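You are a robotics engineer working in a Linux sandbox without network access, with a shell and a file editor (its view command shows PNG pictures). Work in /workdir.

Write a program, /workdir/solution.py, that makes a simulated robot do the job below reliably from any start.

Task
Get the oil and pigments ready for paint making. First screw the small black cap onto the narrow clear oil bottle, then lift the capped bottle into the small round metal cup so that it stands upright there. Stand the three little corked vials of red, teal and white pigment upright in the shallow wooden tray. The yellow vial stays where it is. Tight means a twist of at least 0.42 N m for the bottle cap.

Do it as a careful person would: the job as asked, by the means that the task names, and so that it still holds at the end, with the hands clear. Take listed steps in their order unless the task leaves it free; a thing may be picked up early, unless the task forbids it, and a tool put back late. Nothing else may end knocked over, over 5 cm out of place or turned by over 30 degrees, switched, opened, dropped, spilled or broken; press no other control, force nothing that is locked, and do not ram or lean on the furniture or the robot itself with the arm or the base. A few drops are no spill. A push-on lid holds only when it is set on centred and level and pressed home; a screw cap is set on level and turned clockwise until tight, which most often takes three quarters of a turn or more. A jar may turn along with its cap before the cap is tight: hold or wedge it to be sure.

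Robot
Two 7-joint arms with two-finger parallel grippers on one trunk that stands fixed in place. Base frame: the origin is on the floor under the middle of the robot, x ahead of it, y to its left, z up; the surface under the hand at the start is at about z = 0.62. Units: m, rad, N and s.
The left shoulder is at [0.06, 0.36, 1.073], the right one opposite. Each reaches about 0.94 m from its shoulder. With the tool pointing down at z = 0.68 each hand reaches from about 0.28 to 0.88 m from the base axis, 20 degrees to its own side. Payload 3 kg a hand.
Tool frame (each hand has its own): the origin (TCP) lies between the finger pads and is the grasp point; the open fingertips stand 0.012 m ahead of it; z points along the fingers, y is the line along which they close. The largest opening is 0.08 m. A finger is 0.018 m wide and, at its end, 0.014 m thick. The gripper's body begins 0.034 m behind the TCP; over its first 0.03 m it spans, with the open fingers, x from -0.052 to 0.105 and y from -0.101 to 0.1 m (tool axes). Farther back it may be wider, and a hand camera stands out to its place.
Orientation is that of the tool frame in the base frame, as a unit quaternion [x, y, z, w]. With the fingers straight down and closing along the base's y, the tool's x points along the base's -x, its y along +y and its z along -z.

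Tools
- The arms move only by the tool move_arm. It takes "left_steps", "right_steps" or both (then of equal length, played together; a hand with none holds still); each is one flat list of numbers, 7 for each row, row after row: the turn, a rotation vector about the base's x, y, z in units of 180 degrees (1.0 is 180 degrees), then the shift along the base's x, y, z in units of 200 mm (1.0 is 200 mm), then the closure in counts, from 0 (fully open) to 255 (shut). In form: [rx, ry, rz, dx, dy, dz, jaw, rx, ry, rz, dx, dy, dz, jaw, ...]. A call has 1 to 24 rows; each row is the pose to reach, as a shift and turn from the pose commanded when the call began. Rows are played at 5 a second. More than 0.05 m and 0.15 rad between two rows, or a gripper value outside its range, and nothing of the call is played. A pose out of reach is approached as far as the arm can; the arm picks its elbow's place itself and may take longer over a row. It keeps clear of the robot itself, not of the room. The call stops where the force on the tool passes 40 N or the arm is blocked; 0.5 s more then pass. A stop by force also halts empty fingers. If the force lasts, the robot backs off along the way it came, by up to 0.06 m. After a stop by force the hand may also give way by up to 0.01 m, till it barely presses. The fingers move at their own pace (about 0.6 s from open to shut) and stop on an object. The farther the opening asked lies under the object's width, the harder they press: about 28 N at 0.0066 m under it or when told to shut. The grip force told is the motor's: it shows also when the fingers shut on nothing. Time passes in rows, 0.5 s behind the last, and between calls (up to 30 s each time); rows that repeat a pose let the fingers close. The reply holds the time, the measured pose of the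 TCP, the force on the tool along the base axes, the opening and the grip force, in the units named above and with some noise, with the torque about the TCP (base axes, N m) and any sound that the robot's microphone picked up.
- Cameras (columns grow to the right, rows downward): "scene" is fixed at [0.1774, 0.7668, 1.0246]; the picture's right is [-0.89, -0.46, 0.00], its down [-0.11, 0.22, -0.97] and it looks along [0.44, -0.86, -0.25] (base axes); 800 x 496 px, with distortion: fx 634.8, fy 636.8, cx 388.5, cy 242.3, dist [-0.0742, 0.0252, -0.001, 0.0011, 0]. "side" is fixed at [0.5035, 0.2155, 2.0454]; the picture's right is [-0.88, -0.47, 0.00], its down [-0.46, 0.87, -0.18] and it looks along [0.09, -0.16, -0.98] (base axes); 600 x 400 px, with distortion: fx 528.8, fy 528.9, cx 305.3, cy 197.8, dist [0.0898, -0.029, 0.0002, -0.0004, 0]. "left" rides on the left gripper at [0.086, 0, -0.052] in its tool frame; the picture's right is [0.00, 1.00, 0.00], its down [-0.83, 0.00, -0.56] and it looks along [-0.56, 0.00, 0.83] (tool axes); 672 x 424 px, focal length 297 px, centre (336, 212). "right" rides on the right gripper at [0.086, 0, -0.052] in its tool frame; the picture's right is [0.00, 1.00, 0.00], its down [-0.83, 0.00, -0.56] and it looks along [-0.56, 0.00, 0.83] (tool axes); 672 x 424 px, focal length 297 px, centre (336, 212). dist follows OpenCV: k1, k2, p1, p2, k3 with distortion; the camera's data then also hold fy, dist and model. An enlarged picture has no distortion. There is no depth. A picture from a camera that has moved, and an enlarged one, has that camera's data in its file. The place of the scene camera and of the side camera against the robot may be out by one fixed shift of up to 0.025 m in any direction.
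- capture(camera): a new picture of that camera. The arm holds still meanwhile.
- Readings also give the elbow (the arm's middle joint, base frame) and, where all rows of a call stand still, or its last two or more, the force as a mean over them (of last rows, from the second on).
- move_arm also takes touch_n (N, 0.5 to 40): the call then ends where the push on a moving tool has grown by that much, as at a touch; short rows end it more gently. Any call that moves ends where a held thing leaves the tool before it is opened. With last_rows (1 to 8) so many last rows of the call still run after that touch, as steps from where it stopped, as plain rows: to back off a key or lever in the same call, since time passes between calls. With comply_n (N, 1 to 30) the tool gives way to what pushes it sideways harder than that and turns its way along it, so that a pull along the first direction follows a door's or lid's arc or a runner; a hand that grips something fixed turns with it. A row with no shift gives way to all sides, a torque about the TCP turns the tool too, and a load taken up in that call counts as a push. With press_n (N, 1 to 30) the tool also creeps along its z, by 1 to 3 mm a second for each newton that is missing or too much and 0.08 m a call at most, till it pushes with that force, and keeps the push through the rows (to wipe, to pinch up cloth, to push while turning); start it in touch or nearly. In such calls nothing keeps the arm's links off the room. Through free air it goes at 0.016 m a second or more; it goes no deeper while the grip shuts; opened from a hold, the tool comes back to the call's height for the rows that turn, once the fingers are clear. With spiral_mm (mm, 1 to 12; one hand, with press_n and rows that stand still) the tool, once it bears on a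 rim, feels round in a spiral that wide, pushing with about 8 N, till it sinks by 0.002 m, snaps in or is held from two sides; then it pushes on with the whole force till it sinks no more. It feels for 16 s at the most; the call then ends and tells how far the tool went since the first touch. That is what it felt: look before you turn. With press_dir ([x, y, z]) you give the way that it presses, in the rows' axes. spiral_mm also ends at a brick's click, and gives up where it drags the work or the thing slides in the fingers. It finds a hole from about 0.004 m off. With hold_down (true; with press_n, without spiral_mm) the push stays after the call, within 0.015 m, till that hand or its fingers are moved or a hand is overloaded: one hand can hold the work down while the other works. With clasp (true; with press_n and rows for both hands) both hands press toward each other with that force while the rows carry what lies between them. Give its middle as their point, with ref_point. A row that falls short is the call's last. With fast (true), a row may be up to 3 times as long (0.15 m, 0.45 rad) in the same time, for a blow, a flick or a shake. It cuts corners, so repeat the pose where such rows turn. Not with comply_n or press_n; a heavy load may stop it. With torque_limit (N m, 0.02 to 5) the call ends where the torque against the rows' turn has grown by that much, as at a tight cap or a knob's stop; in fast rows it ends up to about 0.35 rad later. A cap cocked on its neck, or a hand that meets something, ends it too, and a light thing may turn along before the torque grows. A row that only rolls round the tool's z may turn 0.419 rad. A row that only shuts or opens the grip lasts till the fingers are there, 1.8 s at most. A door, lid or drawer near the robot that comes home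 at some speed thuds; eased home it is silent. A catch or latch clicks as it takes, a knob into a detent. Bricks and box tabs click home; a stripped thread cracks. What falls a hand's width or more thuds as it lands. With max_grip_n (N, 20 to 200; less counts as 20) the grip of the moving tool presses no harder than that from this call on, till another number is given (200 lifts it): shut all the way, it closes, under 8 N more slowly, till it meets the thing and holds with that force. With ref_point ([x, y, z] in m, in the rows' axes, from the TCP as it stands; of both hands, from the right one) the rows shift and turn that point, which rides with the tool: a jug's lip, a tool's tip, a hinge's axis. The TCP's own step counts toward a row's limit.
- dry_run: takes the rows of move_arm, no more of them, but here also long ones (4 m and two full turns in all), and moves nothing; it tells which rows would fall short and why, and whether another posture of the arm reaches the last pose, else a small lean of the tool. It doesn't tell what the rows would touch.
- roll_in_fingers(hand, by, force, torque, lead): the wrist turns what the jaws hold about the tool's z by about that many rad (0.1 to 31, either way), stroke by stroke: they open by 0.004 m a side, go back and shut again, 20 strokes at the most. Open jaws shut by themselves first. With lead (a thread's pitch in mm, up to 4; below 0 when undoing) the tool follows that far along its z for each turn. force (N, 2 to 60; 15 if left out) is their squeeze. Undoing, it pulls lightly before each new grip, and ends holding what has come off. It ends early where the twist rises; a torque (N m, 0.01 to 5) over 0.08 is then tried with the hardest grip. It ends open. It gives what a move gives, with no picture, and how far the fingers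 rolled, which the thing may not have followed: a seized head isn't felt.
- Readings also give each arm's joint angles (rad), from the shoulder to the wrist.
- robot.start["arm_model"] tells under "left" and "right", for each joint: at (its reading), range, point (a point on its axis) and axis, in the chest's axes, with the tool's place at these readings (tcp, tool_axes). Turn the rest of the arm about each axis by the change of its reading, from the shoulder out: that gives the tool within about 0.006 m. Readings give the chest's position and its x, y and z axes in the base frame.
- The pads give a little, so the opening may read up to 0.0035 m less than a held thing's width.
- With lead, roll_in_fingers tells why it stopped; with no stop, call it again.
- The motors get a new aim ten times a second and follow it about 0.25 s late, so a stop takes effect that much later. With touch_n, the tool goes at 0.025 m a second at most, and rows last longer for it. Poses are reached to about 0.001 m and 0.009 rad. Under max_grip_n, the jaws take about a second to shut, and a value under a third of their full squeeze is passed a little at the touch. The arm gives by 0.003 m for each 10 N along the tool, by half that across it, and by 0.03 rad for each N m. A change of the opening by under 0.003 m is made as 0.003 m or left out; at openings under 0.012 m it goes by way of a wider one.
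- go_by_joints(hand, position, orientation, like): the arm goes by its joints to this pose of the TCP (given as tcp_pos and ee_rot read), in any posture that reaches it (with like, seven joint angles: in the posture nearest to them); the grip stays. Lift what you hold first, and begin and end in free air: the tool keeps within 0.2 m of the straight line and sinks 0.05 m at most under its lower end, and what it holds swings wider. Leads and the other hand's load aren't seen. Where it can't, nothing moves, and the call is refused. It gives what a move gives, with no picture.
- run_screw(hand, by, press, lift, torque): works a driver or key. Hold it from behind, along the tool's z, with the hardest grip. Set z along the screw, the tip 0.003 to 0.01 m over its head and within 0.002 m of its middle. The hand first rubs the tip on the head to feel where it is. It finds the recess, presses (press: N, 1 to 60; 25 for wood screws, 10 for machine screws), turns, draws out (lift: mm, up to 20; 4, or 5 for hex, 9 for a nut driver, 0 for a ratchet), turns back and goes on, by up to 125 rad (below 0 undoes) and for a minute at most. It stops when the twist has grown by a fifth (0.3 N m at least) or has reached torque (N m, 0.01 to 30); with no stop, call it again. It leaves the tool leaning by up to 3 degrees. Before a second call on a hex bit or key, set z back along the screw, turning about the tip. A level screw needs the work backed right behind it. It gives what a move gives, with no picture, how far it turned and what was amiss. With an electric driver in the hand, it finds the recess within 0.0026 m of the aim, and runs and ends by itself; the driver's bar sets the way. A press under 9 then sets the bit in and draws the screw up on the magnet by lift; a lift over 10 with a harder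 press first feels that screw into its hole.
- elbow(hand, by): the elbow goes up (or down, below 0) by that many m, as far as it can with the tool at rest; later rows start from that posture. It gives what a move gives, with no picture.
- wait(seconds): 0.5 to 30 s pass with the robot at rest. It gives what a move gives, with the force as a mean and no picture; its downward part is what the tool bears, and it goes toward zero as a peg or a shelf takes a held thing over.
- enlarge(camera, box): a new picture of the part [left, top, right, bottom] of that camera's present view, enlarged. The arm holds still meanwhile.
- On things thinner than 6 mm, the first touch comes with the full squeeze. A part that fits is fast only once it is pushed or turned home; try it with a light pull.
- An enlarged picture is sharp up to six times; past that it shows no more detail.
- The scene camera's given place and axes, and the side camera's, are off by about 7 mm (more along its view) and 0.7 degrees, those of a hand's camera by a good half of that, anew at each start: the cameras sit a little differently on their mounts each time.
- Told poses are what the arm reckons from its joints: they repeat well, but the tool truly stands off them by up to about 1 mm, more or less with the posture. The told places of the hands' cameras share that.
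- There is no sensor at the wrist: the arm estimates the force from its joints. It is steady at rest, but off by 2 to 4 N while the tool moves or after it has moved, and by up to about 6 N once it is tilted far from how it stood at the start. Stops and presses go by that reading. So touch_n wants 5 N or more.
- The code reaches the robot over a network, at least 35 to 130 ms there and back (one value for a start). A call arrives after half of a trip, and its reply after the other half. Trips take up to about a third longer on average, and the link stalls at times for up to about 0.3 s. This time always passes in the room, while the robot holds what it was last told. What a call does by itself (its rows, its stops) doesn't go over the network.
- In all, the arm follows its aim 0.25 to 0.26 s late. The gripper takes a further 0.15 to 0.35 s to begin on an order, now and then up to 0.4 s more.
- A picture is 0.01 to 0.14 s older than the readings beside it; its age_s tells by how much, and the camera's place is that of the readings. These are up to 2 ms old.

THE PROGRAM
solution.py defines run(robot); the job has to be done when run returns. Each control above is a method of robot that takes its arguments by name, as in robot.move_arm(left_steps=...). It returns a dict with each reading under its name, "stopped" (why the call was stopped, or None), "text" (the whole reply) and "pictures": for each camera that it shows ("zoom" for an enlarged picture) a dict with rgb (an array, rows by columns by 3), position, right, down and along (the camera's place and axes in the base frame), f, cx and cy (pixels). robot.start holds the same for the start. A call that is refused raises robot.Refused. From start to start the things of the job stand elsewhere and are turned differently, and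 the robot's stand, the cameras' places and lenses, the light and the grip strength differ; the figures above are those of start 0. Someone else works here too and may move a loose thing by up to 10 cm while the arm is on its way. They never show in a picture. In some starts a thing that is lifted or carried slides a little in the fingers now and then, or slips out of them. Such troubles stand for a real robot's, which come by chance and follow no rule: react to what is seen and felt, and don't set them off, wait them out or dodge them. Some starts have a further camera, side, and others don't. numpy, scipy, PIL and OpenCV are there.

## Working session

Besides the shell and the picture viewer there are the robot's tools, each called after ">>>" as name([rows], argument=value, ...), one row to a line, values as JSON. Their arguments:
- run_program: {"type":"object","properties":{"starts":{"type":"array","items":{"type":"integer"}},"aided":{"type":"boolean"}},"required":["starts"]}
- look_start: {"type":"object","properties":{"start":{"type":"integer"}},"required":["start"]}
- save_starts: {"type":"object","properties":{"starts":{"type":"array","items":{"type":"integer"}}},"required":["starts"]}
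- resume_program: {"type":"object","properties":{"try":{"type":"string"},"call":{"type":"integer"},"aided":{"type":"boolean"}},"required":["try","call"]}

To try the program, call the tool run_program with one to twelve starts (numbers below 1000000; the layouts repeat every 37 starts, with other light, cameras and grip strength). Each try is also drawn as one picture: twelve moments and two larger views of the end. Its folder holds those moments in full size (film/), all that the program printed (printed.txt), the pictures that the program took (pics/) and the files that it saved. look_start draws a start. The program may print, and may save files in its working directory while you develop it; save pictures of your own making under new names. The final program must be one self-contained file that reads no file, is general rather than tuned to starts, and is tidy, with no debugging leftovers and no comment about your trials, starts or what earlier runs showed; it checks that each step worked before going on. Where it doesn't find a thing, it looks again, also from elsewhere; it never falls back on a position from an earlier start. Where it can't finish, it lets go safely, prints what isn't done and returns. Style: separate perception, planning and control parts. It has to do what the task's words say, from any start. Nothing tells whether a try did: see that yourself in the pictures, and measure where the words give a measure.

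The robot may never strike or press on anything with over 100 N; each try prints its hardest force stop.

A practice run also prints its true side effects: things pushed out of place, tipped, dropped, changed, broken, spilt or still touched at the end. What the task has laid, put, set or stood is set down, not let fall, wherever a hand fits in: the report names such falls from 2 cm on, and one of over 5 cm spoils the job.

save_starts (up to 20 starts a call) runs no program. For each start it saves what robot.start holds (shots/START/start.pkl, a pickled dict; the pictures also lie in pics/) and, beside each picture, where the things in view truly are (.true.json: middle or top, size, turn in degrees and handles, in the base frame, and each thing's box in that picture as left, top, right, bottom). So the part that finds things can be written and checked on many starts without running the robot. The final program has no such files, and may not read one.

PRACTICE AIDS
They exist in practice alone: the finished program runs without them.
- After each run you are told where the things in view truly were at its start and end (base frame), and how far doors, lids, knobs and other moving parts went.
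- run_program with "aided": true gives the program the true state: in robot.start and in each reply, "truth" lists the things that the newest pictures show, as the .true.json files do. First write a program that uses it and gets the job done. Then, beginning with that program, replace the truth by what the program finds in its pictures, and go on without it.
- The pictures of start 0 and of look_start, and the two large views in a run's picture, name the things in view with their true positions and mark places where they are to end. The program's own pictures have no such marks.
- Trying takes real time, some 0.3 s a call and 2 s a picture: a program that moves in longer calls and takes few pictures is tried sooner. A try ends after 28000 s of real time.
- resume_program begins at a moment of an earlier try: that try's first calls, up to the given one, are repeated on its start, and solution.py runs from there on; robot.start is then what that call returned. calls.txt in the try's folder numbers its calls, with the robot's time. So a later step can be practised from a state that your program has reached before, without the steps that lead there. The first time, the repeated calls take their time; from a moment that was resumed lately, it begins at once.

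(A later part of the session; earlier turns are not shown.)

```bash
cd /workdir; sed -n 420,540p parts/1_perception.py; sed -n 1,330p parts/2_planning.py
```

```text
    def __init__(self):
        self.shapes, self.things, self.errors = dict(SHAPES), {}, {}
        self.lost = set(SHAPES)
        self.bench = None
        self.woods, self.mounts = dict.fromkeys(HANDS, np.zeros(3, np.float32)), dict.fromkeys(HANDS, np.zeros(6))

    def tune(self, view):
        view.wood = self.woods[view.hand]
        view.mount(self.mounts[view.hand])
        return view

    def survey(self, views):
        """Learn the cameras' colours and mounts, then find the bench and everything on it."""
        self.woods = {hand: wood_colour([view for view in views if view.hand == hand]) for hand in HANDS}
        self.mounts = Calibration(list(map(self.tune, views))).solve()
        self.bench = find_bench(list(map(self.tune, views)))
        self.search(views, ())
        self.bench.clutter = find_clutter(views, self.bench, self.others(()))

    def others(self, names):
        return [thing for name, thing in self.things.items() if name not in names and name not in self.lost]

    def note(self, thing, error):
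        self.things[thing.name], self.errors[thing.name] = thing, max(error, 0.0012)
        self.lost.discard(thing.name)

    def dropped(self, thing):
        self.things[thing.name] = self.rested(thing)
        self.lost.add(thing.name)

    def capped(self):
        """From now on the cap is a part of the bottle."""
        self.shapes["bottle"] = self.things["bottle"].shape = CAPPED_BOTTLE
        del self.shapes["cap"], self.things["cap"]
        self.lost.discard("cap")

    def rested(self, thing):
        """The thing as it comes to rest: on an end or on its side, on the bench, in the tray or the cup, or on the neck."""
        floor = BENCH_Z
        thing = thing.turned(aligning(thing.axis, unit(thing.axis * ((1, 1, 0) if thing.lying else UP))))
        for holder in self.others([thing.name]):
            local = holder.local(thing.middle)[:2]
            if holder.shape is TRAY and (np.abs(local) < TRAY_HALF).all():
                floor += TRAY_FLOOR
            if holder.shape is CUP and norm(local) < CUP.radius:
                floor += CUP_FLOOR
            if holder.shape is OPEN_BOTTLE and thing.shape is CAP and norm(local) < 0.01:
                floor += NECK_TOP - SEATED
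        return replace(thing, pos=thing.pos + (floor - thing.sole()[2]) * UP)

    def candidates(self, name, rots, views, screens):
        """The thing in those rotations at the spots where the views show a blob of its paint."""
        shape, grid = self.shapes[name], bench_grid(CELL)
        paint, height, radius = MARKS[shape]
        lying = rots[0, 2, 2] < 0.5
        marks = votes(views, paint or name, grid + (shape.radius if lying else height) * UP, screens)
        strength = cv2.GaussianBlur(blobs(marks, radius), (0, 0), 0.3 * radius / CELL) * self.bench.holds(grid, 0.0)
        peaks = np.flatnonzero((strength == cv2.dilate(strength, np.ones((9, 9)))) & (strength > 0.08))
        spots = grid.reshape(-1, 3)[peaks[np.argsort(-strength.flat[peaks])]]
        spots = [spot for spot in spots if self.has_room(name, spot)][:3 if len(rots) > 1 else 8]
        spots += [bottle.pos for bottle in self.others(()) if shape is CAP and bottle.shape is OPEN_BOTTLE and not lying]
        return [self.rested(Thing(name, shape, spot - height * rot[:, 2], rot)) for spot in spots for rot in rots]

    def has_room(self, name, spot):
        others = [thing for thing in self.others([name]) if thing.shape is not TRAY and (name, thing.name) != ("bottle", "cup")]
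        bench = self.bench if name in self.things else replace(self.bench, clutter=())
        return room_gap(bench, spot + 0.018 * UP) > -0.01 and all(
            thing_gap(thing, np.r_[spot[:2], thing.middle[2]]) > 0.004 for thing in others)

    def search(self, views, skip, reach=np.inf):
        """Seek the lost things in the views, that far from where they were. Returns the names of those found."""
        found = set()
        for name in [name for name in self.shapes if name in self.lost and name not in skip]:
            screens = screen_balls(self.others({name, *skip}) + [view.load for view in views if view.load])
            fits = []
            for rots in stances(self.shapes[name]):
                if max((fit.score for fit in fits), default=0) < 0.7:
                    rough = [fit_outline(thing, views, screens, Freedom.on_bench(thing, 0.018 + thing.shape.radius / 10, 0.2), (1,))
                             for thing in self.candidates(name, rots, views, screens)
                             if norm((thing.pos - self.things.get(name, thing).pos)[:2]) < reach]
                    for fit in sorted(rough, key=lambda fit: -fit.score * min(fit.shown, 1))[:3]:
                        thing = self.rested(fit.thing)
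                        fits.append(fit_outline(thing, views, screens, Freedom.on_bench(thing, 0.008, 0.1)))
                    fits = [fit for fit in fits if fit.shown > 0.7 and fit.score > FOUND + 0.2 / fit.shown]
            if fits:
                best = max(fits, key=lambda fit: fit.score)
                self.note(best.thing, best.error)
                self.bench.clutter = tuple(box for box in self.bench.clutter if box_gap(best.thing.middle[:2], *box) > -0.01)
                found.add(name)
        return found

    def update(self, view, skip):
        """Check each thing in the view. Returns the names of those seen; those plainly gone count as lost."""
        seen = set()
        for thing in self.others(skip):
            screens = screen_balls(self.others({thing.name, *skip}) + [view.load] * bool(view.load))
            fit = fit_outline(thing, [view], screens, Freedom.on_bench(thing, 0.012, 0.1))
            if fit.shown > 0.35 and fit.score > FOUND and fit.error < 0.004:
                seen.add(thing.name)
                before, shift = self.errors[thing.name], fit.thing.pos - thing.pos
                share = before ** 2 / (before ** 2 + fit.error ** 2) if norm(shift) < 4 * np.hypot(before, fit.error) else 1
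                thing = replace(thing, pos=thing.pos + share * shift,
                                rot=turn(share * turn_between(thing.rot, fit.thing.rot)) @ thing.rot)
                if thing.shape is CAP and wrong_way_round(fit.thing, view, screens):
                    thing = thing.turned(turn(np.pi * thing.rot[:, 0]))
                self.note(thing, min(before, fit.error))
            elif fit.score < GONE * ramp(fit.shown, 0.2, 0.6):
                self.lost.add(thing.name)
        return seen

    def measure_load(self, view):
        """The carried thing as it lies in the fingers now."""
        load, (pos, rot) = view.load, view.pose
        still = fit_outline(load, [view], NO_BALLS, Freedom(np.c_[0.0012 * rot.T, np.zeros((3, 3))], pos), (1,))
        slid = fit_outline(replace(load, pos=load.pos - 0.008 * UP), [view], NO_BALLS, Freedom.in_fingers(load, pos, rot))
        return slid.thing if slid.error < 0.0038 and slid.score > max(0.28, still.score + 0.12) else load
# ======================================================================================
# Planning: kinematics and clearances
# ======================================================================================

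def hand_balls(opening):
    """Balls (x, y, z, radius) in the tool frame that cover the hand; the first six are the fingers."""
    fingers = [(0.0, side * (opening / 2 + out), z, radius) for side in (-1, 1)
               for out, z, radius in ((0.007, 0.004, 0.0105), (0.009, -0.009, 0.012), (0.013, -0.024, 0.015))]
    palm = [(0.0, y, -0.056, 0.025) for y in np.linspace(-0.083, 0.083, 9)]
    body = [(0.0, y, -0.088, 0.035) for y in np.linspace(-0.072, 0.072, 5)]
    box = [(-0.044, y, z, 0.012) for y in (-0.014, 0.0, 0.014) for z in (-0.054, -0.074)]
    camera = [(0.096, y, z, 0.012) for y in (-0.006, 0.006) for z in (-0.059, -0.073)]
    camera += [(0.08, 0.0, -0.077, 0.017), (0.055, 0.0, -0.088, 0.017)]
    return np.array(fingers + palm + body + box + camera)


def thing_balls(shape):
    """Balls in a thing's own frame that cover it while it is carried."""
    radius, small = shape.radius, min(0.008, shape.height / 2)
    around = np.linspace(0, 2 * np.pi, 12 if radius > 0.02 else 6, endpoint=False)
    foot = [((radius - small) * np.cos(a), (radius - small) * np.sin(a), small, small) for a in around]
    return np.array(foot + [(0.0, 0.0, z, radius) for z in np.arange(radius, 0.8 * shape.height, radius)])


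def placed(balls, pos, rot):
    return pos[..., None, :] + balls[:, :3] @ np.swapaxes(rot, -1, -2)


class Arm:
    """Kinematics of one arm, for many postures at once."""
    STRAIGHT_ELBOW = 0.42
    LIMIT_MARGIN = 0.1

    def __init__(self, start, hand):
        model, chest = start["arm_model"][hand], np.array(start["chest position"])
        self.hand = hand
        self.zero = np.array(model["at"])
        self.low, self.high = np.array(model["range"], float).T
        self.low[3] = self.STRAIGHT_ELBOW
        self.points = np.array(model["point"]) + chest
        self.axes = unit(np.array(model["axis"], float))
        self.tcp = np.array(model["tcp"]) + chest
        self.tool = Rotation.from_matrix(np.array(model["tool_axes"]).T).as_matrix()
        self.cross = np.cross(np.eye(3), self.axes[:, None])
        self.links, self.link_centres, self.link_radii = map(np.array, zip(*self._link_balls()))
        self.rest = self.natural(np.array([0.42, 0.34 * SIDE[hand], 1.08]), tool_rotation(-0.5 * SIDE[hand], 0.0))[0]

    def _link_balls(self):
        shoulder, upper, elbow, wrist, flange = self.points[[0, 2, 3, 4, 6]]
        fore = self.axes[4] * np.sign(self.axes[4] @ (wrist - elbow))
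        along = self.tool[:, 2]
        out = unit(flange - wrist - ((flange - wrist) @ along) * along)
        side, knuckle = np.cross(out, along), wrist + 0.088 * out
        return ([(2, shoulder + (upper - shoulder) * k, 0.075) for k in (0.35, 0.7)]
                + [(3, elbow + self.axes[3] * k, 0.075) for k in (-0.05, 0.05)]
                + [(3, wrist - fore * k, 0.07) for k in (0.37, 0.30)]
                + [(4, wrist - fore * back + side * aside, radius) for back, aside, radius in (
                    (0.23, 0.0, 0.068), (0.17, 0.045, 0.063), (0.12, 0.085, 0.048), (0.06, 0.09, 0.05),
                    (0.0, 0.08, 0.064))]
                + [(5, wrist, 0.062), (5, knuckle - 0.035 * along, 0.061), (5, knuckle + 0.015 * along, 0.059),
                   (6, knuckle + 0.07 * along, 0.054), (6, knuckle + 0.085 * along + 0.06 * self.tool[:, 1], 0.034)])

    def _frames(self, joints):
        rot, shift = np.eye(3), np.zeros(3)
        rots, shifts = [], []
        for j in range(7):
            angle = (joints[..., j] - self.zero[j])[..., None, None]
            turned = rot @ (np.eye(3) + np.sin(angle) * self.cross[j]
                            + (1 - np.cos(angle)) * (self.cross[j] @ self.cross[j]))
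            rot, shift = turned, shift + (rot - turned) @ self.points[j]
            rots.append(rot)
            shifts.append(shift)
        return np.stack(rots, -3), np.stack(shifts, -2)

    def _pose(self, rots, shifts):
        return rots[..., 6, :, :] @ self.tcp + shifts[..., 6, :], rots[..., 6, :, :] @ self.tool

    def pose(self, joints):
        return self._pose(*self._frames(joints))

    def link_balls(self, joints):
        rots, shifts = self._frames(joints)
        return (rots[..., self.links, :, :] @ self.link_centres[..., None])[..., 0] + shifts[..., self.links, :]

    def balls(self, joints, opening):
        """The whole arm and its hand in one posture, as rows of (x, y, z, radius)."""
        hand = hand_balls(opening)
        return np.vstack([np.c_[self.link_balls(joints), self.link_radii],
                          np.c_[placed(hand, *self.pose(joints)), hand[:, 3]]])

    def solve(self, pos, rot, joints, rounds):
        """Least joint motion toward the poses, as the arm's controller does it: joints and whether they got there."""
        low, high = self.low + self.LIMIT_MARGIN, self.high - self.LIMIT_MARGIN
        for done in range(rounds + 1):
            rots, shifts = self._frames(joints)
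            at, facing = self._pose(rots, shifts)
            error = np.concatenate([pos - at, 0.3 * turn_between(facing, rot)], -1)
            if done == rounds or norm(error).max() < 1e-4:
                break
            axes = (rots @ self.axes[..., None])[..., 0]
            points = (rots @ self.points[..., None])[..., 0] + shifts
            columns = np.concatenate([np.cross(axes, at[..., None, :] - points), 0.3 * axes], -1)
            for _ in range(2):
                normal = np.swapaxes(columns, -1, -2) @ columns + 1e-4 * np.eye(6)
                step = (columns @ np.linalg.solve(normal, error[..., None]))[..., 0]
                columns = columns * ~((joints <= low) & (step < 0) | (joints >= high) & (step > 0))[..., None]
            step *= 0.3 / np.maximum(np.abs(step).max(-1, keepdims=True), 0.3)
            joints = np.clip(joints + step, np.minimum(low, joints), np.maximum(high, joints))
        return joints, norm(error) < 0.001

    def natural(self, pos, rot, twist=0.0):
        """Elbow-up postures for the poses, sought from the given twist of the forearm."""
        toward = pos - 0.2 * rot[..., 2] - self.points[0]
        joints = np.tile([0.0, 0.6, 0.0, 1.7, twist, 0.85, 0.0], pos.shape[:-1] + (1,))
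        joints[..., 0] = np.arctan2(toward[..., 1], toward[..., 0]) * np.sign(self.axes[0, 2])
        across = (np.swapaxes(self.pose(joints)[1], -1, -2) @ rot)[..., :2, 1]
        roll = np.arctan2(-across[..., 0], across[..., 1]) * np.sign(self.axes[6] @ self.tool[:, 2])
        middle = (self.low[6] + self.high[6]) / 2
        joints[..., 6] = np.clip((roll - middle + np.pi) % (2 * np.pi) + middle - np.pi, self.low[6], self.high[6])
        return self.solve(pos, rot, joints, 30)

    def follow(self, joints, pos, rot):
        """Postures along paths of poses (path, step), and which paths can be followed."""
        postures, reached = [], True
        for k in range(pos.shape[1]):
            joints, there = self.solve(pos[:, k], rot[:, k], joints, 4)
            postures.append(joints)
            reached = reached & there
        return np.stack(postures, 1), reached

    def strain(self, joints):
        """Cost of being near a joint's end or near full stretch."""
        room = np.minimum(joints - self.low, self.high - joints)
        return 2 * (np.clip(1 - room / 0.45, 0, None) ** 2).sum(-1)


def box_gap(points, low, high):
    out = np.maximum(np.subtract(low, points), np.subtract(points, high))
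    return norm(np.maximum(out, 0)) + np.minimum(out.max(-1), 0)


def cylinder_gap(points, radius, bottom, top):
    flat = np.stack([np.hypot(points[..., 0], points[..., 1]), points[..., 2]], -1)
    return box_gap(flat, (-1.0, bottom), (radius, top))


def thing_gap(thing, points):
    local = thing.local(points)
    if thing.shape is TRAY:
        inner = TRAY_HALF - TRAY_WALL
        return np.maximum(box_gap(local, (*-TRAY_HALF, -1.0), (*TRAY_HALF, TRAY_HEIGHT)),
                          -box_gap(local, (*-inner, TRAY_FLOOR), (*inner, 1.0)))
    return np.min([cylinder_gap(local, *part) for part in thing.shape.stack], axis=0)


def room_gap(bench, points):
    """Distance to the fixed surroundings. What lies beside and behind the bench counts as solid."""
    x, y, z = np.moveaxis(points, -1, 0)
    inside = np.minimum(bench.high[0] - x, np.minimum(y - bench.low[1], bench.high[1] - y))
    gaps = [np.hypot(np.maximum(inside + 0.06, 0), np.maximum(z - BENCH_Z - 0.33, 0)), inside + 0.19,
            cylinder_gap(points, 0.12, 0.0, 1.3), box_gap(points, (-1.0, -0.4, 0.0), (0.2, 0.4, 0.75))]
    gaps += [box_gap(points, (*low, 0.0), (*high, BENCH_Z + 0.23)) for low, high in bench.clutter]
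    if bench.fan is not None:
        local = points - (*bench.fan, BENCH_Z)
        head = np.r_[-FAN_HEAD_AHEAD * unit(bench.fan), FAN_HEAD_HEIGHT]
        gaps += [cylinder_gap(local, FAN_FOOT, 0.0, 0.035), cylinder_gap(local, 0.07, 0.0, FAN_HEAD_HEIGHT),
                 norm(local - head) - FAN_HEAD - 0.01]
    return np.min(gaps, axis=0)


def risk(gap):
    """Cost of passing something at that distance."""
    return np.where(gap < 0, np.inf, 3 * np.clip(1 - gap / 0.025, 0, None) ** 2)


@dataclass
class Space:
    """What one arm has to keep clear of: the room, the loose things, the other arm and the grasps that failed."""
    arm: Arm
    joints: np.ndarray
    bench: Bench
    things: list
    other_arm: np.ndarray
    tried: tuple = ()

    def without(self, *names):
        return replace(self, things=[thing for thing in self.things if thing.name not in names])

    def gap(self, centres, radii):
        other = self.other_arm
        squares = (centres ** 2).sum(-1)[..., None] - 2 * centres @ other[:, :3].T + (other[:, :3] ** 2).sum(-1)
        gaps = [room_gap(self.bench, centres), (np.sqrt(np.abs(squares)) - other[:, 3]).min(-1)]
        return (np.min(gaps + [thing_gap(thing, centres) for thing in self.things], axis=0) - radii).min(-1)

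    def hand_gap(self, pos, rot, opening):
        balls = hand_balls(opening)
        centres = placed(balls, pos, rot)
        over_bench = (centres[..., 6:, 2] - balls[6:, 3]).min(-1) - BENCH_Z
        return np.minimum(self.gap(centres, balls[:, 3]), 2 * over_bench)

    def link_gap(self, joints):
        centres, radii = self.arm.link_balls(joints), self.arm.link_radii
        return np.minimum(self.gap(centres, radii), 2 * ((centres[..., 2] - radii).min(-1) - BENCH_Z))

    def arm_gap(self, joints, opening):
        return np.minimum(self.link_gap(joints), self.hand_gap(*self.arm.pose(joints), opening))

    def path_cost(self, joints, pos, rot, opening):
        """Cost of following paths of poses from the given postures, and the postures on the way."""
        postures, reached = self.arm.follow(joints, pos, rot)
        gap = np.minimum(self.link_gap(postures), self.hand_gap(pos, rot, opening)).min(1)
        return np.where(reached, risk(gap) + self.arm.strain(postures).max(1), np.inf), postures

    def repeat_cost(self, pos, rot):
        """Cost of poses that are like those of grasps that failed."""
        return sum(2 * (norm(pos - grasp.pos) < 0.015) * (norm(turn_between(rot, grasp.rot)) < 0.6)
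                   for grasp in self.tried if grasp.hand == self.arm.hand)

    def allows(self, positions, rot, opening):
        """Whether the tool can go from where it is through the positions, keeping that orientation."""
        corners = np.vstack([self.arm.pose(self.joints)[0], positions])
        path = np.vstack([np.linspace(*leg, 5)[1:] for leg in zip(corners, corners[1:])])
        return np.isfinite(self.path_cost(self.joints[None], path[None], np.tile(rot, (1, len(path), 1, 1)), opening)[0][0])

    def stand_cost(self, pos, rot, opening, way_out, twist=0.0):
        """Cost of standing at each pose and leaving it by the offsets way_out, and the postures for it."""
        path = pos[:, None] + np.concatenate([np.zeros_like(way_out[..., :1, :]), way_out], -2)
        rots = np.repeat(rot[:, None], path.shape[1], 1)
        cost, postures = np.full(len(pos), np.inf), np.zeros(path.shape[:2] + (7,))
        live = np.flatnonzero(norm(pos - 0.2 * rot[..., 2] - self.arm.points[0]) < 0.85)
        live = live[self.hand_gap(path[live], rots[live], opening).min(1) > 0]
        if len(live):
            joints, reached = self.arm.natural(pos[live], rot[live], twist)
            live, joints = live[reached], joints[reached]
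        if len(live):
            cost[live], postures[live] = self.path_cost(joints, path[live], rots[live], opening)
        return cost, postures


# ======================================================================================
# Planning: grips, routes and places
# ======================================================================================

HEADINGS = np.radians(np.arange(-180, 180, 15.0))
HOVER = 0.075
RISE = np.outer([0.02, 0.045, HOVER], UP)
FINGERTIP = np.array([0.009, 0.0, 0.012])
WIDEST, FINGER_PLAY, RELEASE_PLAY = 0.08, 0.02, 0.01
HOLD_TILT, HOLD_HEIGHT, HOLD_SHORT = np.radians(-88), 0.068, 0.004
HOLD_STANDOFF, HOLD_RISE = 0.055, 0.15
BENCH_HEIGHTS, OPEN_BOTTLE_HEIGHTS = (0.0, 0.045, 0.08), (0.0,)
LIFT_STEPS = 4
STROKE = np.radians(90)


@dataclass
class Grip:
    """How the fingers lie on a thing: the tool's tilt in degrees, and the TCP's offset from the grip point.

    A fallen thing is set down with the tool's tilt changed by swing; endwise takes it by its two ends.
    A width is given where it isn't the usual one, and play is how much wider the fingers come down.
    """
    tilt: float
    higher: float = 0.0
    short: float = 0.0
    swing: float = 0.0
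    width: float = None
    endwise: bool = False
    play: float = FINGER_PLAY

    @property
    def price(self):
        return 1.5 * (self.tilt / 45) ** 2 + 0.3 * (self.tilt != 0) + (self.short / 0.005) ** 2 + 2 * (self.play < FINGER_PLAY)

    def poses(self, points, headings):
        rot = tool_rotation(headings, np.full(len(headings), np.radians(self.tilt)))
        return points + self.higher * UP - self.short * unit(rot[..., 2] * (1, 1, 0)), rot


@dataclass
class Load:
    """A thing in the fingers, in the tool frame. It is set down upright, or else with the tool at set_tilt."""
    held: Thing
    width: float
    set_tilt: float = None

    @property
    def up(self):
        return self.held.axis if self.set_tilt is None else UP @ tool_rotation(0.0, np.radians(self.set_tilt))

    @property
    def sole(self):
        return self.held.sole(self.up)

    def balls(self):
        balls = thing_balls(self.held.shape)
        return np.c_[placed(balls, self.held.pos, self.held.rot), balls[:, 3]]


@dataclass
class Grasp:
    """A tool pose on a thing, the arm's postures from there along its way out, and what the hand then holds."""
    hand: str
    pos: np.ndarray
    rot: np.ndarray
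    postures: np.ndarray
    cost: float
    load: Load
    opening: float = WIDEST


@dataclass
class Goal:
    """Places for a thing's foot with their costs, and the heights over the bench at which it may travel."""
    feet: np.ndarray
    costs: np.ndarray
    heights: tuple


@dataclass
class Route:
    """Tool poses from the lift to above the place, and the place of the thing's foot."""
    pos: np.ndarray
    rot: np.ndarray
    foot: np.ndarray
    cost: float


@dataclass
class Capping:
```

```bash
cd /workdir; sed -n 330,740p parts/2_planning.py
```

```text
class Capping:
    """One hand's hold on the bottle, and the other hand's grasp on the cap with its place on the neck."""
    hold: Grasp
    grasp: Grasp
    cost: float


def cheapest(costs, count):
    order = np.argsort(costs, axis=None)[:count]
    return order[np.isfinite(costs.ravel()[order])]


def best_of(options, count):
    """The cheapest plan among the first few of the (cost, plan) pairs; or None."""
    return min(islice(options, count), key=lambda option: option[0], default=(np.inf, None))[1]


def grips_for(shape, fingertips=False):
    """The grips with which a thing may be taken, the plainest first."""
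    if shape is CAP:
        return [Grip(0)]
    if shape is VIAL:
        plain = [Grip(0), Grip(15), Grip(-15), Grip(-28, 0.003, 0.002), Grip(-38, 0.005, 0.004), Grip(38, 0.005, 0.004),
                 Grip(-50, 0.005)]
        far = [Grip(tilt, 0.009, 0.007) for tilt in (-38, 38, -47)]
        by_cork = [Grip(tilt, 0.022, short, width=2 * VIAL.stack[1][0]) for short in (0.007, 0.01) for tilt in (-38, 40)]
        return plain + (far + by_cork) * fingertips
    tilts = (0,) * (shape is OPEN_BOTTLE) + (15, -15, 30, -30, 45, -45, 60, -60)
    return [Grip(tilt) for tilt in tilts] + [Grip(-48, 0.002, 0.005), Grip(-48, 0.004, 0.008)]


def righting_grips(shape):
    """The grips with which a fallen thing may be given a quarter turn toward upright."""
    if shape is CAP:
        return [Grip(30, swing=-80), Grip(-48, swing=80)]
    if shape is VIAL:
        return [Grip(30, swing=-90), Grip(20, swing=-82), Grip(-45, swing=85)]
    return [Grip(0, HOLD_SHORT, swing=-90)]


def shifting_grips(thing):
    """The grips with which a fallen thing may be laid elsewhere as it is."""
    tilts = (0, 15, -15, 30, -30, -45)
    across = [Grip(tilt, 0.004 * (thing.grip_width > 0.05)) for tilt in tilts]
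    grips = across + [Grip(tilt, width=VIAL.height, endwise=True) for tilt in tilts if thing.shape is VIAL]
    return grips + [replace(grip, play=0.006) for grip in grips]


def plan_grasps(space, thing, grip):
    """The ways to take a thing with that grip, best first."""
    along = np.arctan2(thing.axis[1], thing.axis[0]) + grip.endwise * np.pi / 2
    along = along + np.array([0, np.pi])[[grip.swing >= 0, grip.swing <= 0]]
    outward, width = thing.pos - space.arm.points[0], grip.width or thing.grip_width
    pos, rot = grip.poses(thing.middle if grip.endwise else thing.grip_point,
                          along if thing.lying else np.r_[HEADINGS, np.arctan2(outward[1], outward[0])])
    pos[:, 2] = np.maximum(pos[:, 2], thing.sole()[2] + np.abs(rot[:, 2]) @ FINGERTIP + 0.0015)
    opening = min(width + grip.play, WIDEST)
    cost, postures = space.without(thing.name).stand_cost(pos, rot, opening, RISE)
    cost = cost + grip.price + 0.03 * postures[:, 0, 6] ** 2 + space.repeat_cost(pos, rot)
    set_tilt = grip.tilt + grip.swing if grip.swing or not thing.upright else None
    return [Grasp(space.arm.hand, pos[k], rot[k], postures[k], cost[k],
                  Load(thing.seen_from(pos[k], rot[k]), width, set_tilt), opening) for k in cheapest(cost, len(cost))]


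def place_poses(load, rot, feet):
    """Tool poses that set the load down on each foot, in every heading: positions, rotations, feet."""
    rots = np.tile(yawed(HEADINGS) @ aligning(rot @ load.up) @ rot, (len(feet), 1, 1))
    feet = np.repeat(feet, len(HEADINGS), 0)
    return feet - rots @ load.sole, rots, feet


def plan_route(space, grasps, goal, heading_costs=0.0):
    """The cheapest way to the goal from one of the grasps, which all hold their load alike: (grasp, route), or None."""
    load = grasps[0].load
    space, width = space.without(load.held.name), load.width
    pos, rot, feet = place_poses(load, grasps[0].rot, goal.feet)
    cost, postures = space.stand_cost(pos, rot, width + RELEASE_PLAY, RISE)
    cost = cost + np.repeat(goal.costs, len(HEADINGS)) + heading_costs
    balls, best = load.balls(), None
    if load.set_tilt is not None:
        cost += risk(space.gap(placed(balls, pos, rot), balls[:, 3]))
    starts = np.array([grasp.postures[0] for grasp in grasps])
    pairs = np.array([grasp.cost for grasp in grasps])[:, None] + cost
    rough = pairs + 0.3 * norm(starts[:, None] - postures[:, 0])
    for tried, index in enumerate(cheapest(rough, 40)):
        if best and (tried >= 6 or rough.flat[index] > best[1].cost + 1):
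            break
        g, p = np.unravel_index(index, rough.shape)
        paths, rots, extra = carry_paths(grasps[g], pos[p], rot[p], goal.heights)
        level, lifted = slice(LIFT_STEPS, None), slice(2, None, 2)
        extra = extra + risk(space.gap(placed(balls, paths[:, level], rots[:, level]), balls[:, 3]).min(1))
        keep = cheapest(extra, 24)
        keep = keep[cheapest(extra[keep] + risk(space.hand_gap(paths[keep, 2:], rots[keep, 2:], width).min(1)), 6)]
        if not len(keep):
            continue
        down = paths[keep, -1:] + np.linspace(0, 1, 4)[1:, None] * (pos[p] - paths[keep, -1:])
        way, _ = space.path_cost(np.tile(starts[g], (len(keep), 1)),
                                 np.concatenate([paths[keep, lifted], down], 1),
                                 np.concatenate([rots[keep, lifted], np.repeat(rots[keep, -1:], 3, 1)], 1), width)
        total = rough.flat[index] + extra[keep] + way
        k = int(np.argmin(total))
        if total[k] < (best[1].cost if best else np.inf):
            best = grasps[g], Route(paths[keep[k]], rots[keep[k]], feet[p], total[k])
    return best


def carry_paths(grasp, pos, rot, heights):
    """Level paths from a grasp to above a place, straight or bowed, turning either way round, and their costs."""
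    share = np.linspace(0, 1, 33)
    upright = aligning(grasp.rot @ grasp.load.up)
    lean, spin = turn_between(np.eye(3), upright), turn_between(upright @ grasp.rot, rot)[2]
    foot_under_tool = -(rot @ grasp.load.sole)[2]
    across = np.cross(UP, unit((pos - grasp.pos) * (1, 1, 0)))
    paths, rots, costs, heights = [], [], [], np.maximum(heights, grasp.load.held.shape.carry_height)
    for way in [spin] + [spin - 2 * np.pi * np.sign(spin)] * int(abs(spin) > 1.5):
        turning = yawed(way * share) @ turn(np.outer(share, lean)) @ grasp.rot
        for height in heights:
            z = BENCH_Z + height + foot_under_tool
            start, end = np.r_[grasp.pos[:2], z], np.r_[pos[:2], z]
            lift = grasp.pos + np.outer(np.arange(LIFT_STEPS) / LIFT_STEPS, start - grasp.pos)
            for bow in (0.0, 0.04, -0.04, 0.08, -0.08, 0.14, -0.14):
                level = start + np.outer(share, end - start) + np.outer(bow * np.sin(np.pi * share), across)
                paths.append(np.vstack([lift, level]))
                rots.append(np.concatenate([np.tile(grasp.rot, (LIFT_STEPS, 1, 1)), turning]))
                costs.append(15 * (height - heights[0]) + 4 * abs(bow) + 0.05 * abs(way))
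    return np.array(paths), np.array(rots), np.array(costs)


def lowered(space, grasp, route):
    """The route with its first stretch just over the bench, as far as there is room, so that a slip does no harm."""
    space, load, level = space.without(grasp.load.held.name), grasp.load, slice(LIFT_STEPS, None)
    balls, left = load.balls(), norm((route.pos - route.pos[-1])[level, :2])
    spare = (route.pos[-1] + route.rot[-1] @ load.sole)[2] - BENCH_Z - load.held.shape.carry_height
    paths = np.array([route.pos[level] - np.outer(spare * ramp(left, climb, climb + 0.05), UP)
                      for climb in (0.08, 0.12, 0.16, 0.22, 0.3, 9.0)])
    rots = np.broadcast_to(route.rot[level], paths.shape + (3,))
    costs = space.path_cost(np.tile(grasp.postures[0], (len(paths), 1)), paths, rots, load.width)[0]
    costs = costs + risk(space.gap(placed(balls, paths, rots), balls[:, 3]).min(1) - 0.005)
    return replace(route, pos=paths[np.argmin(costs + np.linspace(0, 0.5, len(paths)))] if np.isfinite(costs.min())
                   else paths[-1], rot=route.rot[level])


def plan_transfer(spaces, thing, goal, grips=None):
    """The cheapest grasp and route, by either hand, that set a thing on the goal; or None."""
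    best = None
    for grip, space in product(grips or grips_for(thing.shape), spaces):
        if best and best[1].cost < grip.price + 1.5 and space is spaces[0]:
            break
        grasps = plan_grasps(space, thing, grip)
        for alike in [[grasp] for grasp in grasps] if thing.lying else [grasps]:
            plan = alike and plan_route(space, alike, goal)
            if plan and (not best or plan[1].cost < best[1].cost) and plan_transit(space, plan[0].postures[-1]):
                best = plan
    return best


def free_spots(bench, things, thing, near, count):
    """Spots on the bare bench with room around them for that thing, the nearest to near first."""
    margin = thing.shape.radius + 0.04
    grid = np.meshgrid(*(np.arange(low + margin, high - margin, 0.03) for low, high in zip(bench.low, bench.high)))
    feet = np.stack([*grid, np.full_like(grid[0], BENCH_Z)], -1).reshape(-1, 3)
    low = feet + 0.01 * UP
    gaps = [room_gap(bench, low)] + [thing_gap(other, low) for other in things if other.name != thing.name]
    gaps += [norm(feet - other.pos) - other.shape.radius for other in things if other.shape is TRAY]
    feet = feet[np.min(gaps, axis=0) > thing.shape.radius + 0.03]
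    return feet[np.argsort(norm(feet[:, :2] - near[:2]))[:count]]


def bench_goal(feet, near, heights=BENCH_HEIGHTS):
    return Goal(feet, 8 * norm(feet[:, :2] - near[:2]), heights)


def cup_goal(spaces, cup):
    """The middle of the cup's floor, or a little nearer to either shoulder."""
    nearer = [0.002 * unit((space.arm.points[0] - cup.pos) * (1, 1, 0)) for space in spaces]
    return Goal(cup.pos + CUP_FLOOR * UP + np.array([np.zeros(3)] + nearer), np.array([0.0, 3.0, 3.0]), (0.08, 0.1))


def tray_goal(spaces, tray, waiting):
    """Places in the tray for one of the waiting vials, priced so that the others still find room."""
    spaces = [space.without(*(vial.name for vial in waiting)) for space in spaces]
    later = len(waiting) - 1
    half = TRAY_HALF - TRAY_WALL - VIAL.radius - 0.005
    grid = np.meshgrid(np.linspace(-half[0], half[0], 9), np.linspace(-half[1], half[1], 7))
    feet = tray.pos + np.stack([*grid, np.full_like(grid[0], TRAY_FLOOR)], -1).reshape(-1, 3) @ tray.rot.T
    for other in spaces[0].things:
        if other.shape is VIAL:
            feet = feet[thing_gap(other, feet + 0.02 * UP) > VIAL.radius + 0.006]
    near_wall = 1.5 * np.clip(1 - (half - np.abs(tray.local(feet)[:, :2])).min(1) / 0.015, 0, None)

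    opening = VIAL.grip_width + RELEASE_PLAY
    balls, spot = hand_balls(opening), np.repeat(np.arange(len(feet)), len(HEADINGS))
    prices, spots, blocking = [], [], []
    for space in spaces:
        for grip in grips_for(VIAL):
            pos, rot = grip.poses(feet[spot] + VIAL.grip_height * UP, np.tile(HEADINGS, len(feet)))
            cost = space.stand_cost(pos, rot, opening, RISE[-1:])[0] + grip.price + near_wall[spot]
            keep = cheapest(cost, 200)
            local = placed(balls, pos[keep], rot[keep])[:, None] - feet[:, None, :]
            gap = (cylinder_gap(local, VIAL.radius, 0.0, VIAL.height) - balls[:, 3]).min(-1)
            apart = norm(feet[spot[keep], None] - feet) - 2 * VIAL.radius - 0.006
            prices.append(cost[keep])
            spots.append(spot[keep])
            blocking.append(risk(np.minimum(gap, apart)))
            if len(keep) == 200:
                break
    prices, spots, blocking = map(np.concatenate, (prices, spots, blocking))

    def by_spot(costs):
        least = np.full(len(feet), np.inf)
        np.minimum.at(least, spots, costs)
        return least

    def cost_to_come(costs, count):
        if count < 2:
            return costs.min(initial=np.inf) if count else 0.0
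        return (by_spot(costs) + (costs[:, None] + blocking).min(0, initial=np.inf)).min()

    to_come = np.minimum([cost_to_come(prices + blocking[:, k], later) for k in range(len(feet))], 50)
    keep = cheapest(by_spot(prices) + to_come, 10)
    return Goal(feet[keep], near_wall[keep] + to_come[keep] - to_come[keep].min(initial=50), (0.052, 0.08, 0.2))


def plan_detour(spaces, thing, feet, grips, goal, onward_grips=None):
    """A transfer to one of the first spots from which the goal can be reached with a new grasp; or None."""
    def options():
        for foot in feet:
            plan = plan_transfer(spaces, thing, bench_goal(foot[None], foot), grips)
            if plan:
                load, rot = plan[0].load, plan[1].rot[-1]
                onward = plan_transfer(spaces, load.held.carried_to(foot - rot @ load.sole, rot), goal, onward_grips)
                if onward:
                    yield plan[1].cost + onward[1].cost, plan

    return best_of(options(), 4 if thing.upright else 1)


def plan_staging(spaces, thing, goal):
    """A low transfer to a handier spot on the way to the goal; or None."""
    feet = free_spots(spaces[0].bench, spaces[0].things, thing, thing.pos, 1000)
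    handy = np.array([0.65, np.clip(goal.feet[0, 1], -0.15, 0.15), BENCH_Z])
    feet = feet[norm(feet - thing.pos) > 0.04]
    feet = feet[np.argsort(norm(feet - handy) + 1.2 * np.maximum(norm(feet - thing.pos), 0.08))]
    return plan_detour(spaces, thing, feet[:60:3], grips_for(thing.shape, fingertips=True), goal)


def plan_clearing(spaces, fallen, centre):
    """A transfer that takes one of the pigment vials away from beside a fallen thing; or None."""
    bench, things = spaces[0].bench, spaces[0].things
    for vial in sorted(things, key=lambda thing: norm(thing.pos - fallen.middle)):
        if vial.name in VIALS and vial.upright and norm(vial.pos - fallen.middle) < 0.13:
            feet = free_spots(bench, things, vial, centre, 200)
            goal = bench_goal(feet[norm(feet - fallen.middle) > 0.18][:50:5], centre)
            plan = plan_transfer(spaces, vial, goal, grips_for(VIAL, fingertips=True))
            if plan:
                return plan
    return None


def plan_righting(spaces, thing):
    """A transfer that turns a fallen thing toward upright, or else makes room for that; or None."""
    centre = np.array([0.58, np.clip(thing.pos[1], -0.15, 0.15), BENCH_Z])
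    near, handy = (free_spots(spaces[0].bench, spaces[0].things, thing, spot, 60)[::6] for spot in (thing.pos, centre))
    goal, grips = bench_goal(np.vstack([near, handy]), centre), righting_grips(thing.shape)
    return (plan_transfer(spaces, thing, goal, grips) or plan_detour(spaces, thing, handy, shifting_grips(thing), goal, grips)
            or plan_clearing(spaces, thing, centre))


def plan_delivery(spaces, things, goal):
    """The next transfer that gets one of the things to the goal, or else nearer to it: (grasp, route), or None."""
    if not len(goal.feet):
        return None
    things = sorted(things, key=lambda thing: norm(thing.pos - goal.feet[0]))
    for planner in (plan_transfer, plan_staging):
        for thing in things:
            plan = planner(spaces, thing, goal)
            if plan:
                return plan
    return None


def plan_holds(space, bottle, count):
    """The ways to hold the standing bottle from the side, under its shoulder, best first."""
    headings = SIDE[space.arm.hand] * -np.radians(np.arange(20.0, 120.0, 10.0)) + np.pi
    rot = tool_rotation(headings, np.full(len(headings), HOLD_TILT))
    ahead = unit(rot[..., 2] * (1, 1, 0))
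    pos = bottle.pos + HOLD_HEIGHT * UP - HOLD_SHORT * ahead
    way_out = np.stack([-HOLD_STANDOFF * back * ahead + up * UP for back, up in ((0.5, 0), (1, 0), (1, HOLD_RISE / 2), (1, HOLD_RISE))], 1)
    holds = []
    for twist in (0.0, 1.8, -1.8):
        cost, postures = space.without("bottle").stand_cost(pos, rot, WIDEST, way_out, twist)
        cost = cost + space.repeat_cost(pos, rot)
        holds += [Grasp(space.arm.hand, pos[k], rot[k], postures[k], cost[k],
                        Load(bottle.seen_from(pos[k], rot[k]), 2 * bottle.shape.radius)) for k in cheapest(cost, count)]
    return sorted(holds, key=lambda hold: hold.cost)[:count]


def neck_goal(bottle):
    return Goal((bottle.pos + NECK_TOP * UP)[None], np.zeros(1), (NECK_TOP + 0.03,))


def stroke_costs(space, pos, rot, joints):
    """For poses on the cap: the cost of turning clockwise by one stroke from each."""
    rots = yawed(np.linspace(0, -STROKE, 7)) @ rot[:, None]
    return space.path_cost(joints, np.repeat(pos[:, None], 7, 1), rots, CAP.grip_width + 0.01)[0]


def plan_cap_route(space, grasps, bottle):
    """The way to bring the cap onto the neck in a heading from which it can be screwed on."""
    goal = neck_goal(bottle)
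    pos, rot, _ = place_poses(grasps[0].load, grasps[0].rot, goal.feet)
    pos = pos - 0.012 * UP
    joints, reached = space.arm.natural(pos, rot)
    headings = np.where(reached, stroke_costs(space.without("bottle", "cap"), pos, rot, joints), np.inf)
    return plan_route(space.without("bottle"), grasps, goal, headings)


def plan_capping(spaces, bottle, cap):
    """The cheapest hold on the bottle beside which the other hand can fetch the cap and screw it on; or None."""
    best = None
    things = [thing for thing in spaces[0].things if thing.name != "bottle"] + [bottle]
    for holder, turner in (spaces, spaces[::-1]):
        for hold in plan_holds(replace(holder, things=things), bottle, 4):
            if best and hold.cost > best.cost - 1:
                break
            beside = replace(turner, things=things, other_arm=holder.arm.balls(hold.postures[0], hold.load.width))
            grasps = plan_grasps(beside, cap, Grip(0))
            plan = grasps and plan_cap_route(beside, grasps, bottle)
            if (plan and (not best or hold.cost + plan[1].cost < best.cost)
                    and plan_transit(replace(holder, things=things), hold.postures[-1])
                    and plan_transit(beside, plan[0].postures[-1])):
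                best = Capping(hold, plan[0], hold.cost + plan[1].cost)
    return best


def plan_work_spot(spaces, bottle, cap):
    """A low carry of the open bottle to the nearest spot where it can be held and capped; or None."""
    def options():
        for foot in free_spots(spaces[0].bench, spaces[0].things, bottle, bottle.pos, 250):
            capping = norm(foot - bottle.pos) > 0.02 and plan_capping(spaces, replace(bottle, pos=foot), cap)
            plan = capping and plan_transfer(spaces, bottle, bench_goal(foot[None], bottle.pos, OPEN_BOTTLE_HEIGHTS))
            if plan:
                yield capping.cost + plan[1].cost, plan

    return best_of(options(), 4)


def plan_transit(space, end, opening=WIDEST):
    """Postures that lead the empty arm to the posture end through free air; or None."""
    arm, start, rest = space.arm, space.joints, space.arm.rest
    nodes = [start, end, rest]
    for joints in (start, end):
        pos, rot = arm.pose(joints)
        back = unit((arm.points[0] - pos) * (1, 1, 0))
        offsets = np.array([UP * up + back * away for up, away in ((0.07, 0), (0.15, 0), (0.25, 0.05), (0.05, 0.1),
                                                                    (0.15, 0.15), (0.3, 0.2))])
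        path = pos + offsets[:, None] * np.linspace(0.2, 1, 5)[:, None]
        postures, reached = arm.follow(np.tile(joints, (len(path), 1)), path, np.broadcast_to(rot, path.shape + (3,)))
        nodes += list(postures[reached, -1])
    nodes += [(node + rest) / 2 for node in nodes[3:]]
    gaps = space.arm_gap(np.array(nodes[:2]), opening)

    def leg_cost(a, b):
        joints = np.linspace(nodes[a], nodes[b], 3 + int(np.abs(nodes[a] - nodes[b]).max() / 0.03))
        pos = arm.pose(joints)[0]
        gap = space.arm_gap(joints, opening)
        wanted = np.minimum(0.03, np.minimum(gaps[0] + 0.2 * norm(pos - origin), gaps[1] + 0.2 * norm(pos - target))) - 0.006
        if (gap < np.minimum(wanted, 0.005)).any():
            return np.inf
        low = np.clip(1 - (pos[1:, 2] - BENCH_Z) / 0.24, 0, None) @ norm(np.diff(pos[:, :2], axis=0))
        return 0.3 + norm(nodes[a] - nodes[b]) + 30 * low + 400 * (wanted - gap).max(initial=0)

    origin, target = arm.pose(start)[0], arm.pose(end)[0]
    queue, settled = [(0.0, 0.0, True, [0])], set()
    while queue:
        _, spent, checked, way = heapq.heappop(queue)
        here = way[-1]
        if here in settled:
            continue
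        if not checked:
            spent += leg_cost(way[-2], here)
            if np.isfinite(spent):
                heapq.heappush(queue, (spent + norm(nodes[here] - end), spent, True, way))
        elif here == 1:
            return [nodes[k] for k in way[1:]]
        else:
            settled.add(here)
            for k in set(range(len(nodes))) - settled:
                guess = spent + 0.3 + norm(nodes[k] - nodes[here]) + norm(nodes[k] - end)
                heapq.heappush(queue, (guess, spent, False, way + [k]))
    return None


def viewpoint(hand, x, y, z, heading, tilt):
    """A pose to look from, given for the left hand in metres and degrees, and mirrored for the right."""
    return np.array([x, y * SIDE[hand], z]), tool_rotation(np.radians(heading) * SIDE[hand], np.radians(tilt))


def plan_viewpoints():
    """Poses from which the hands' cameras see the bench from many sides: (hand, position, rotation)."""
    places = ((0.55, 0.12, 1.05, -40, -10), (0.68, 0.02, 1.06, 0, -10), (0.45, 0.30, 1.0, 0, -25),
              (0.55, 0.08, 1.03, 70, -10), (0.62, 0.25, 1.1, -100, -10), (0.62, 0.1, 0.95, -20, 0))
    return [(hand, *viewpoint(hand, *place)) for hand in HANDS for place in places]
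```

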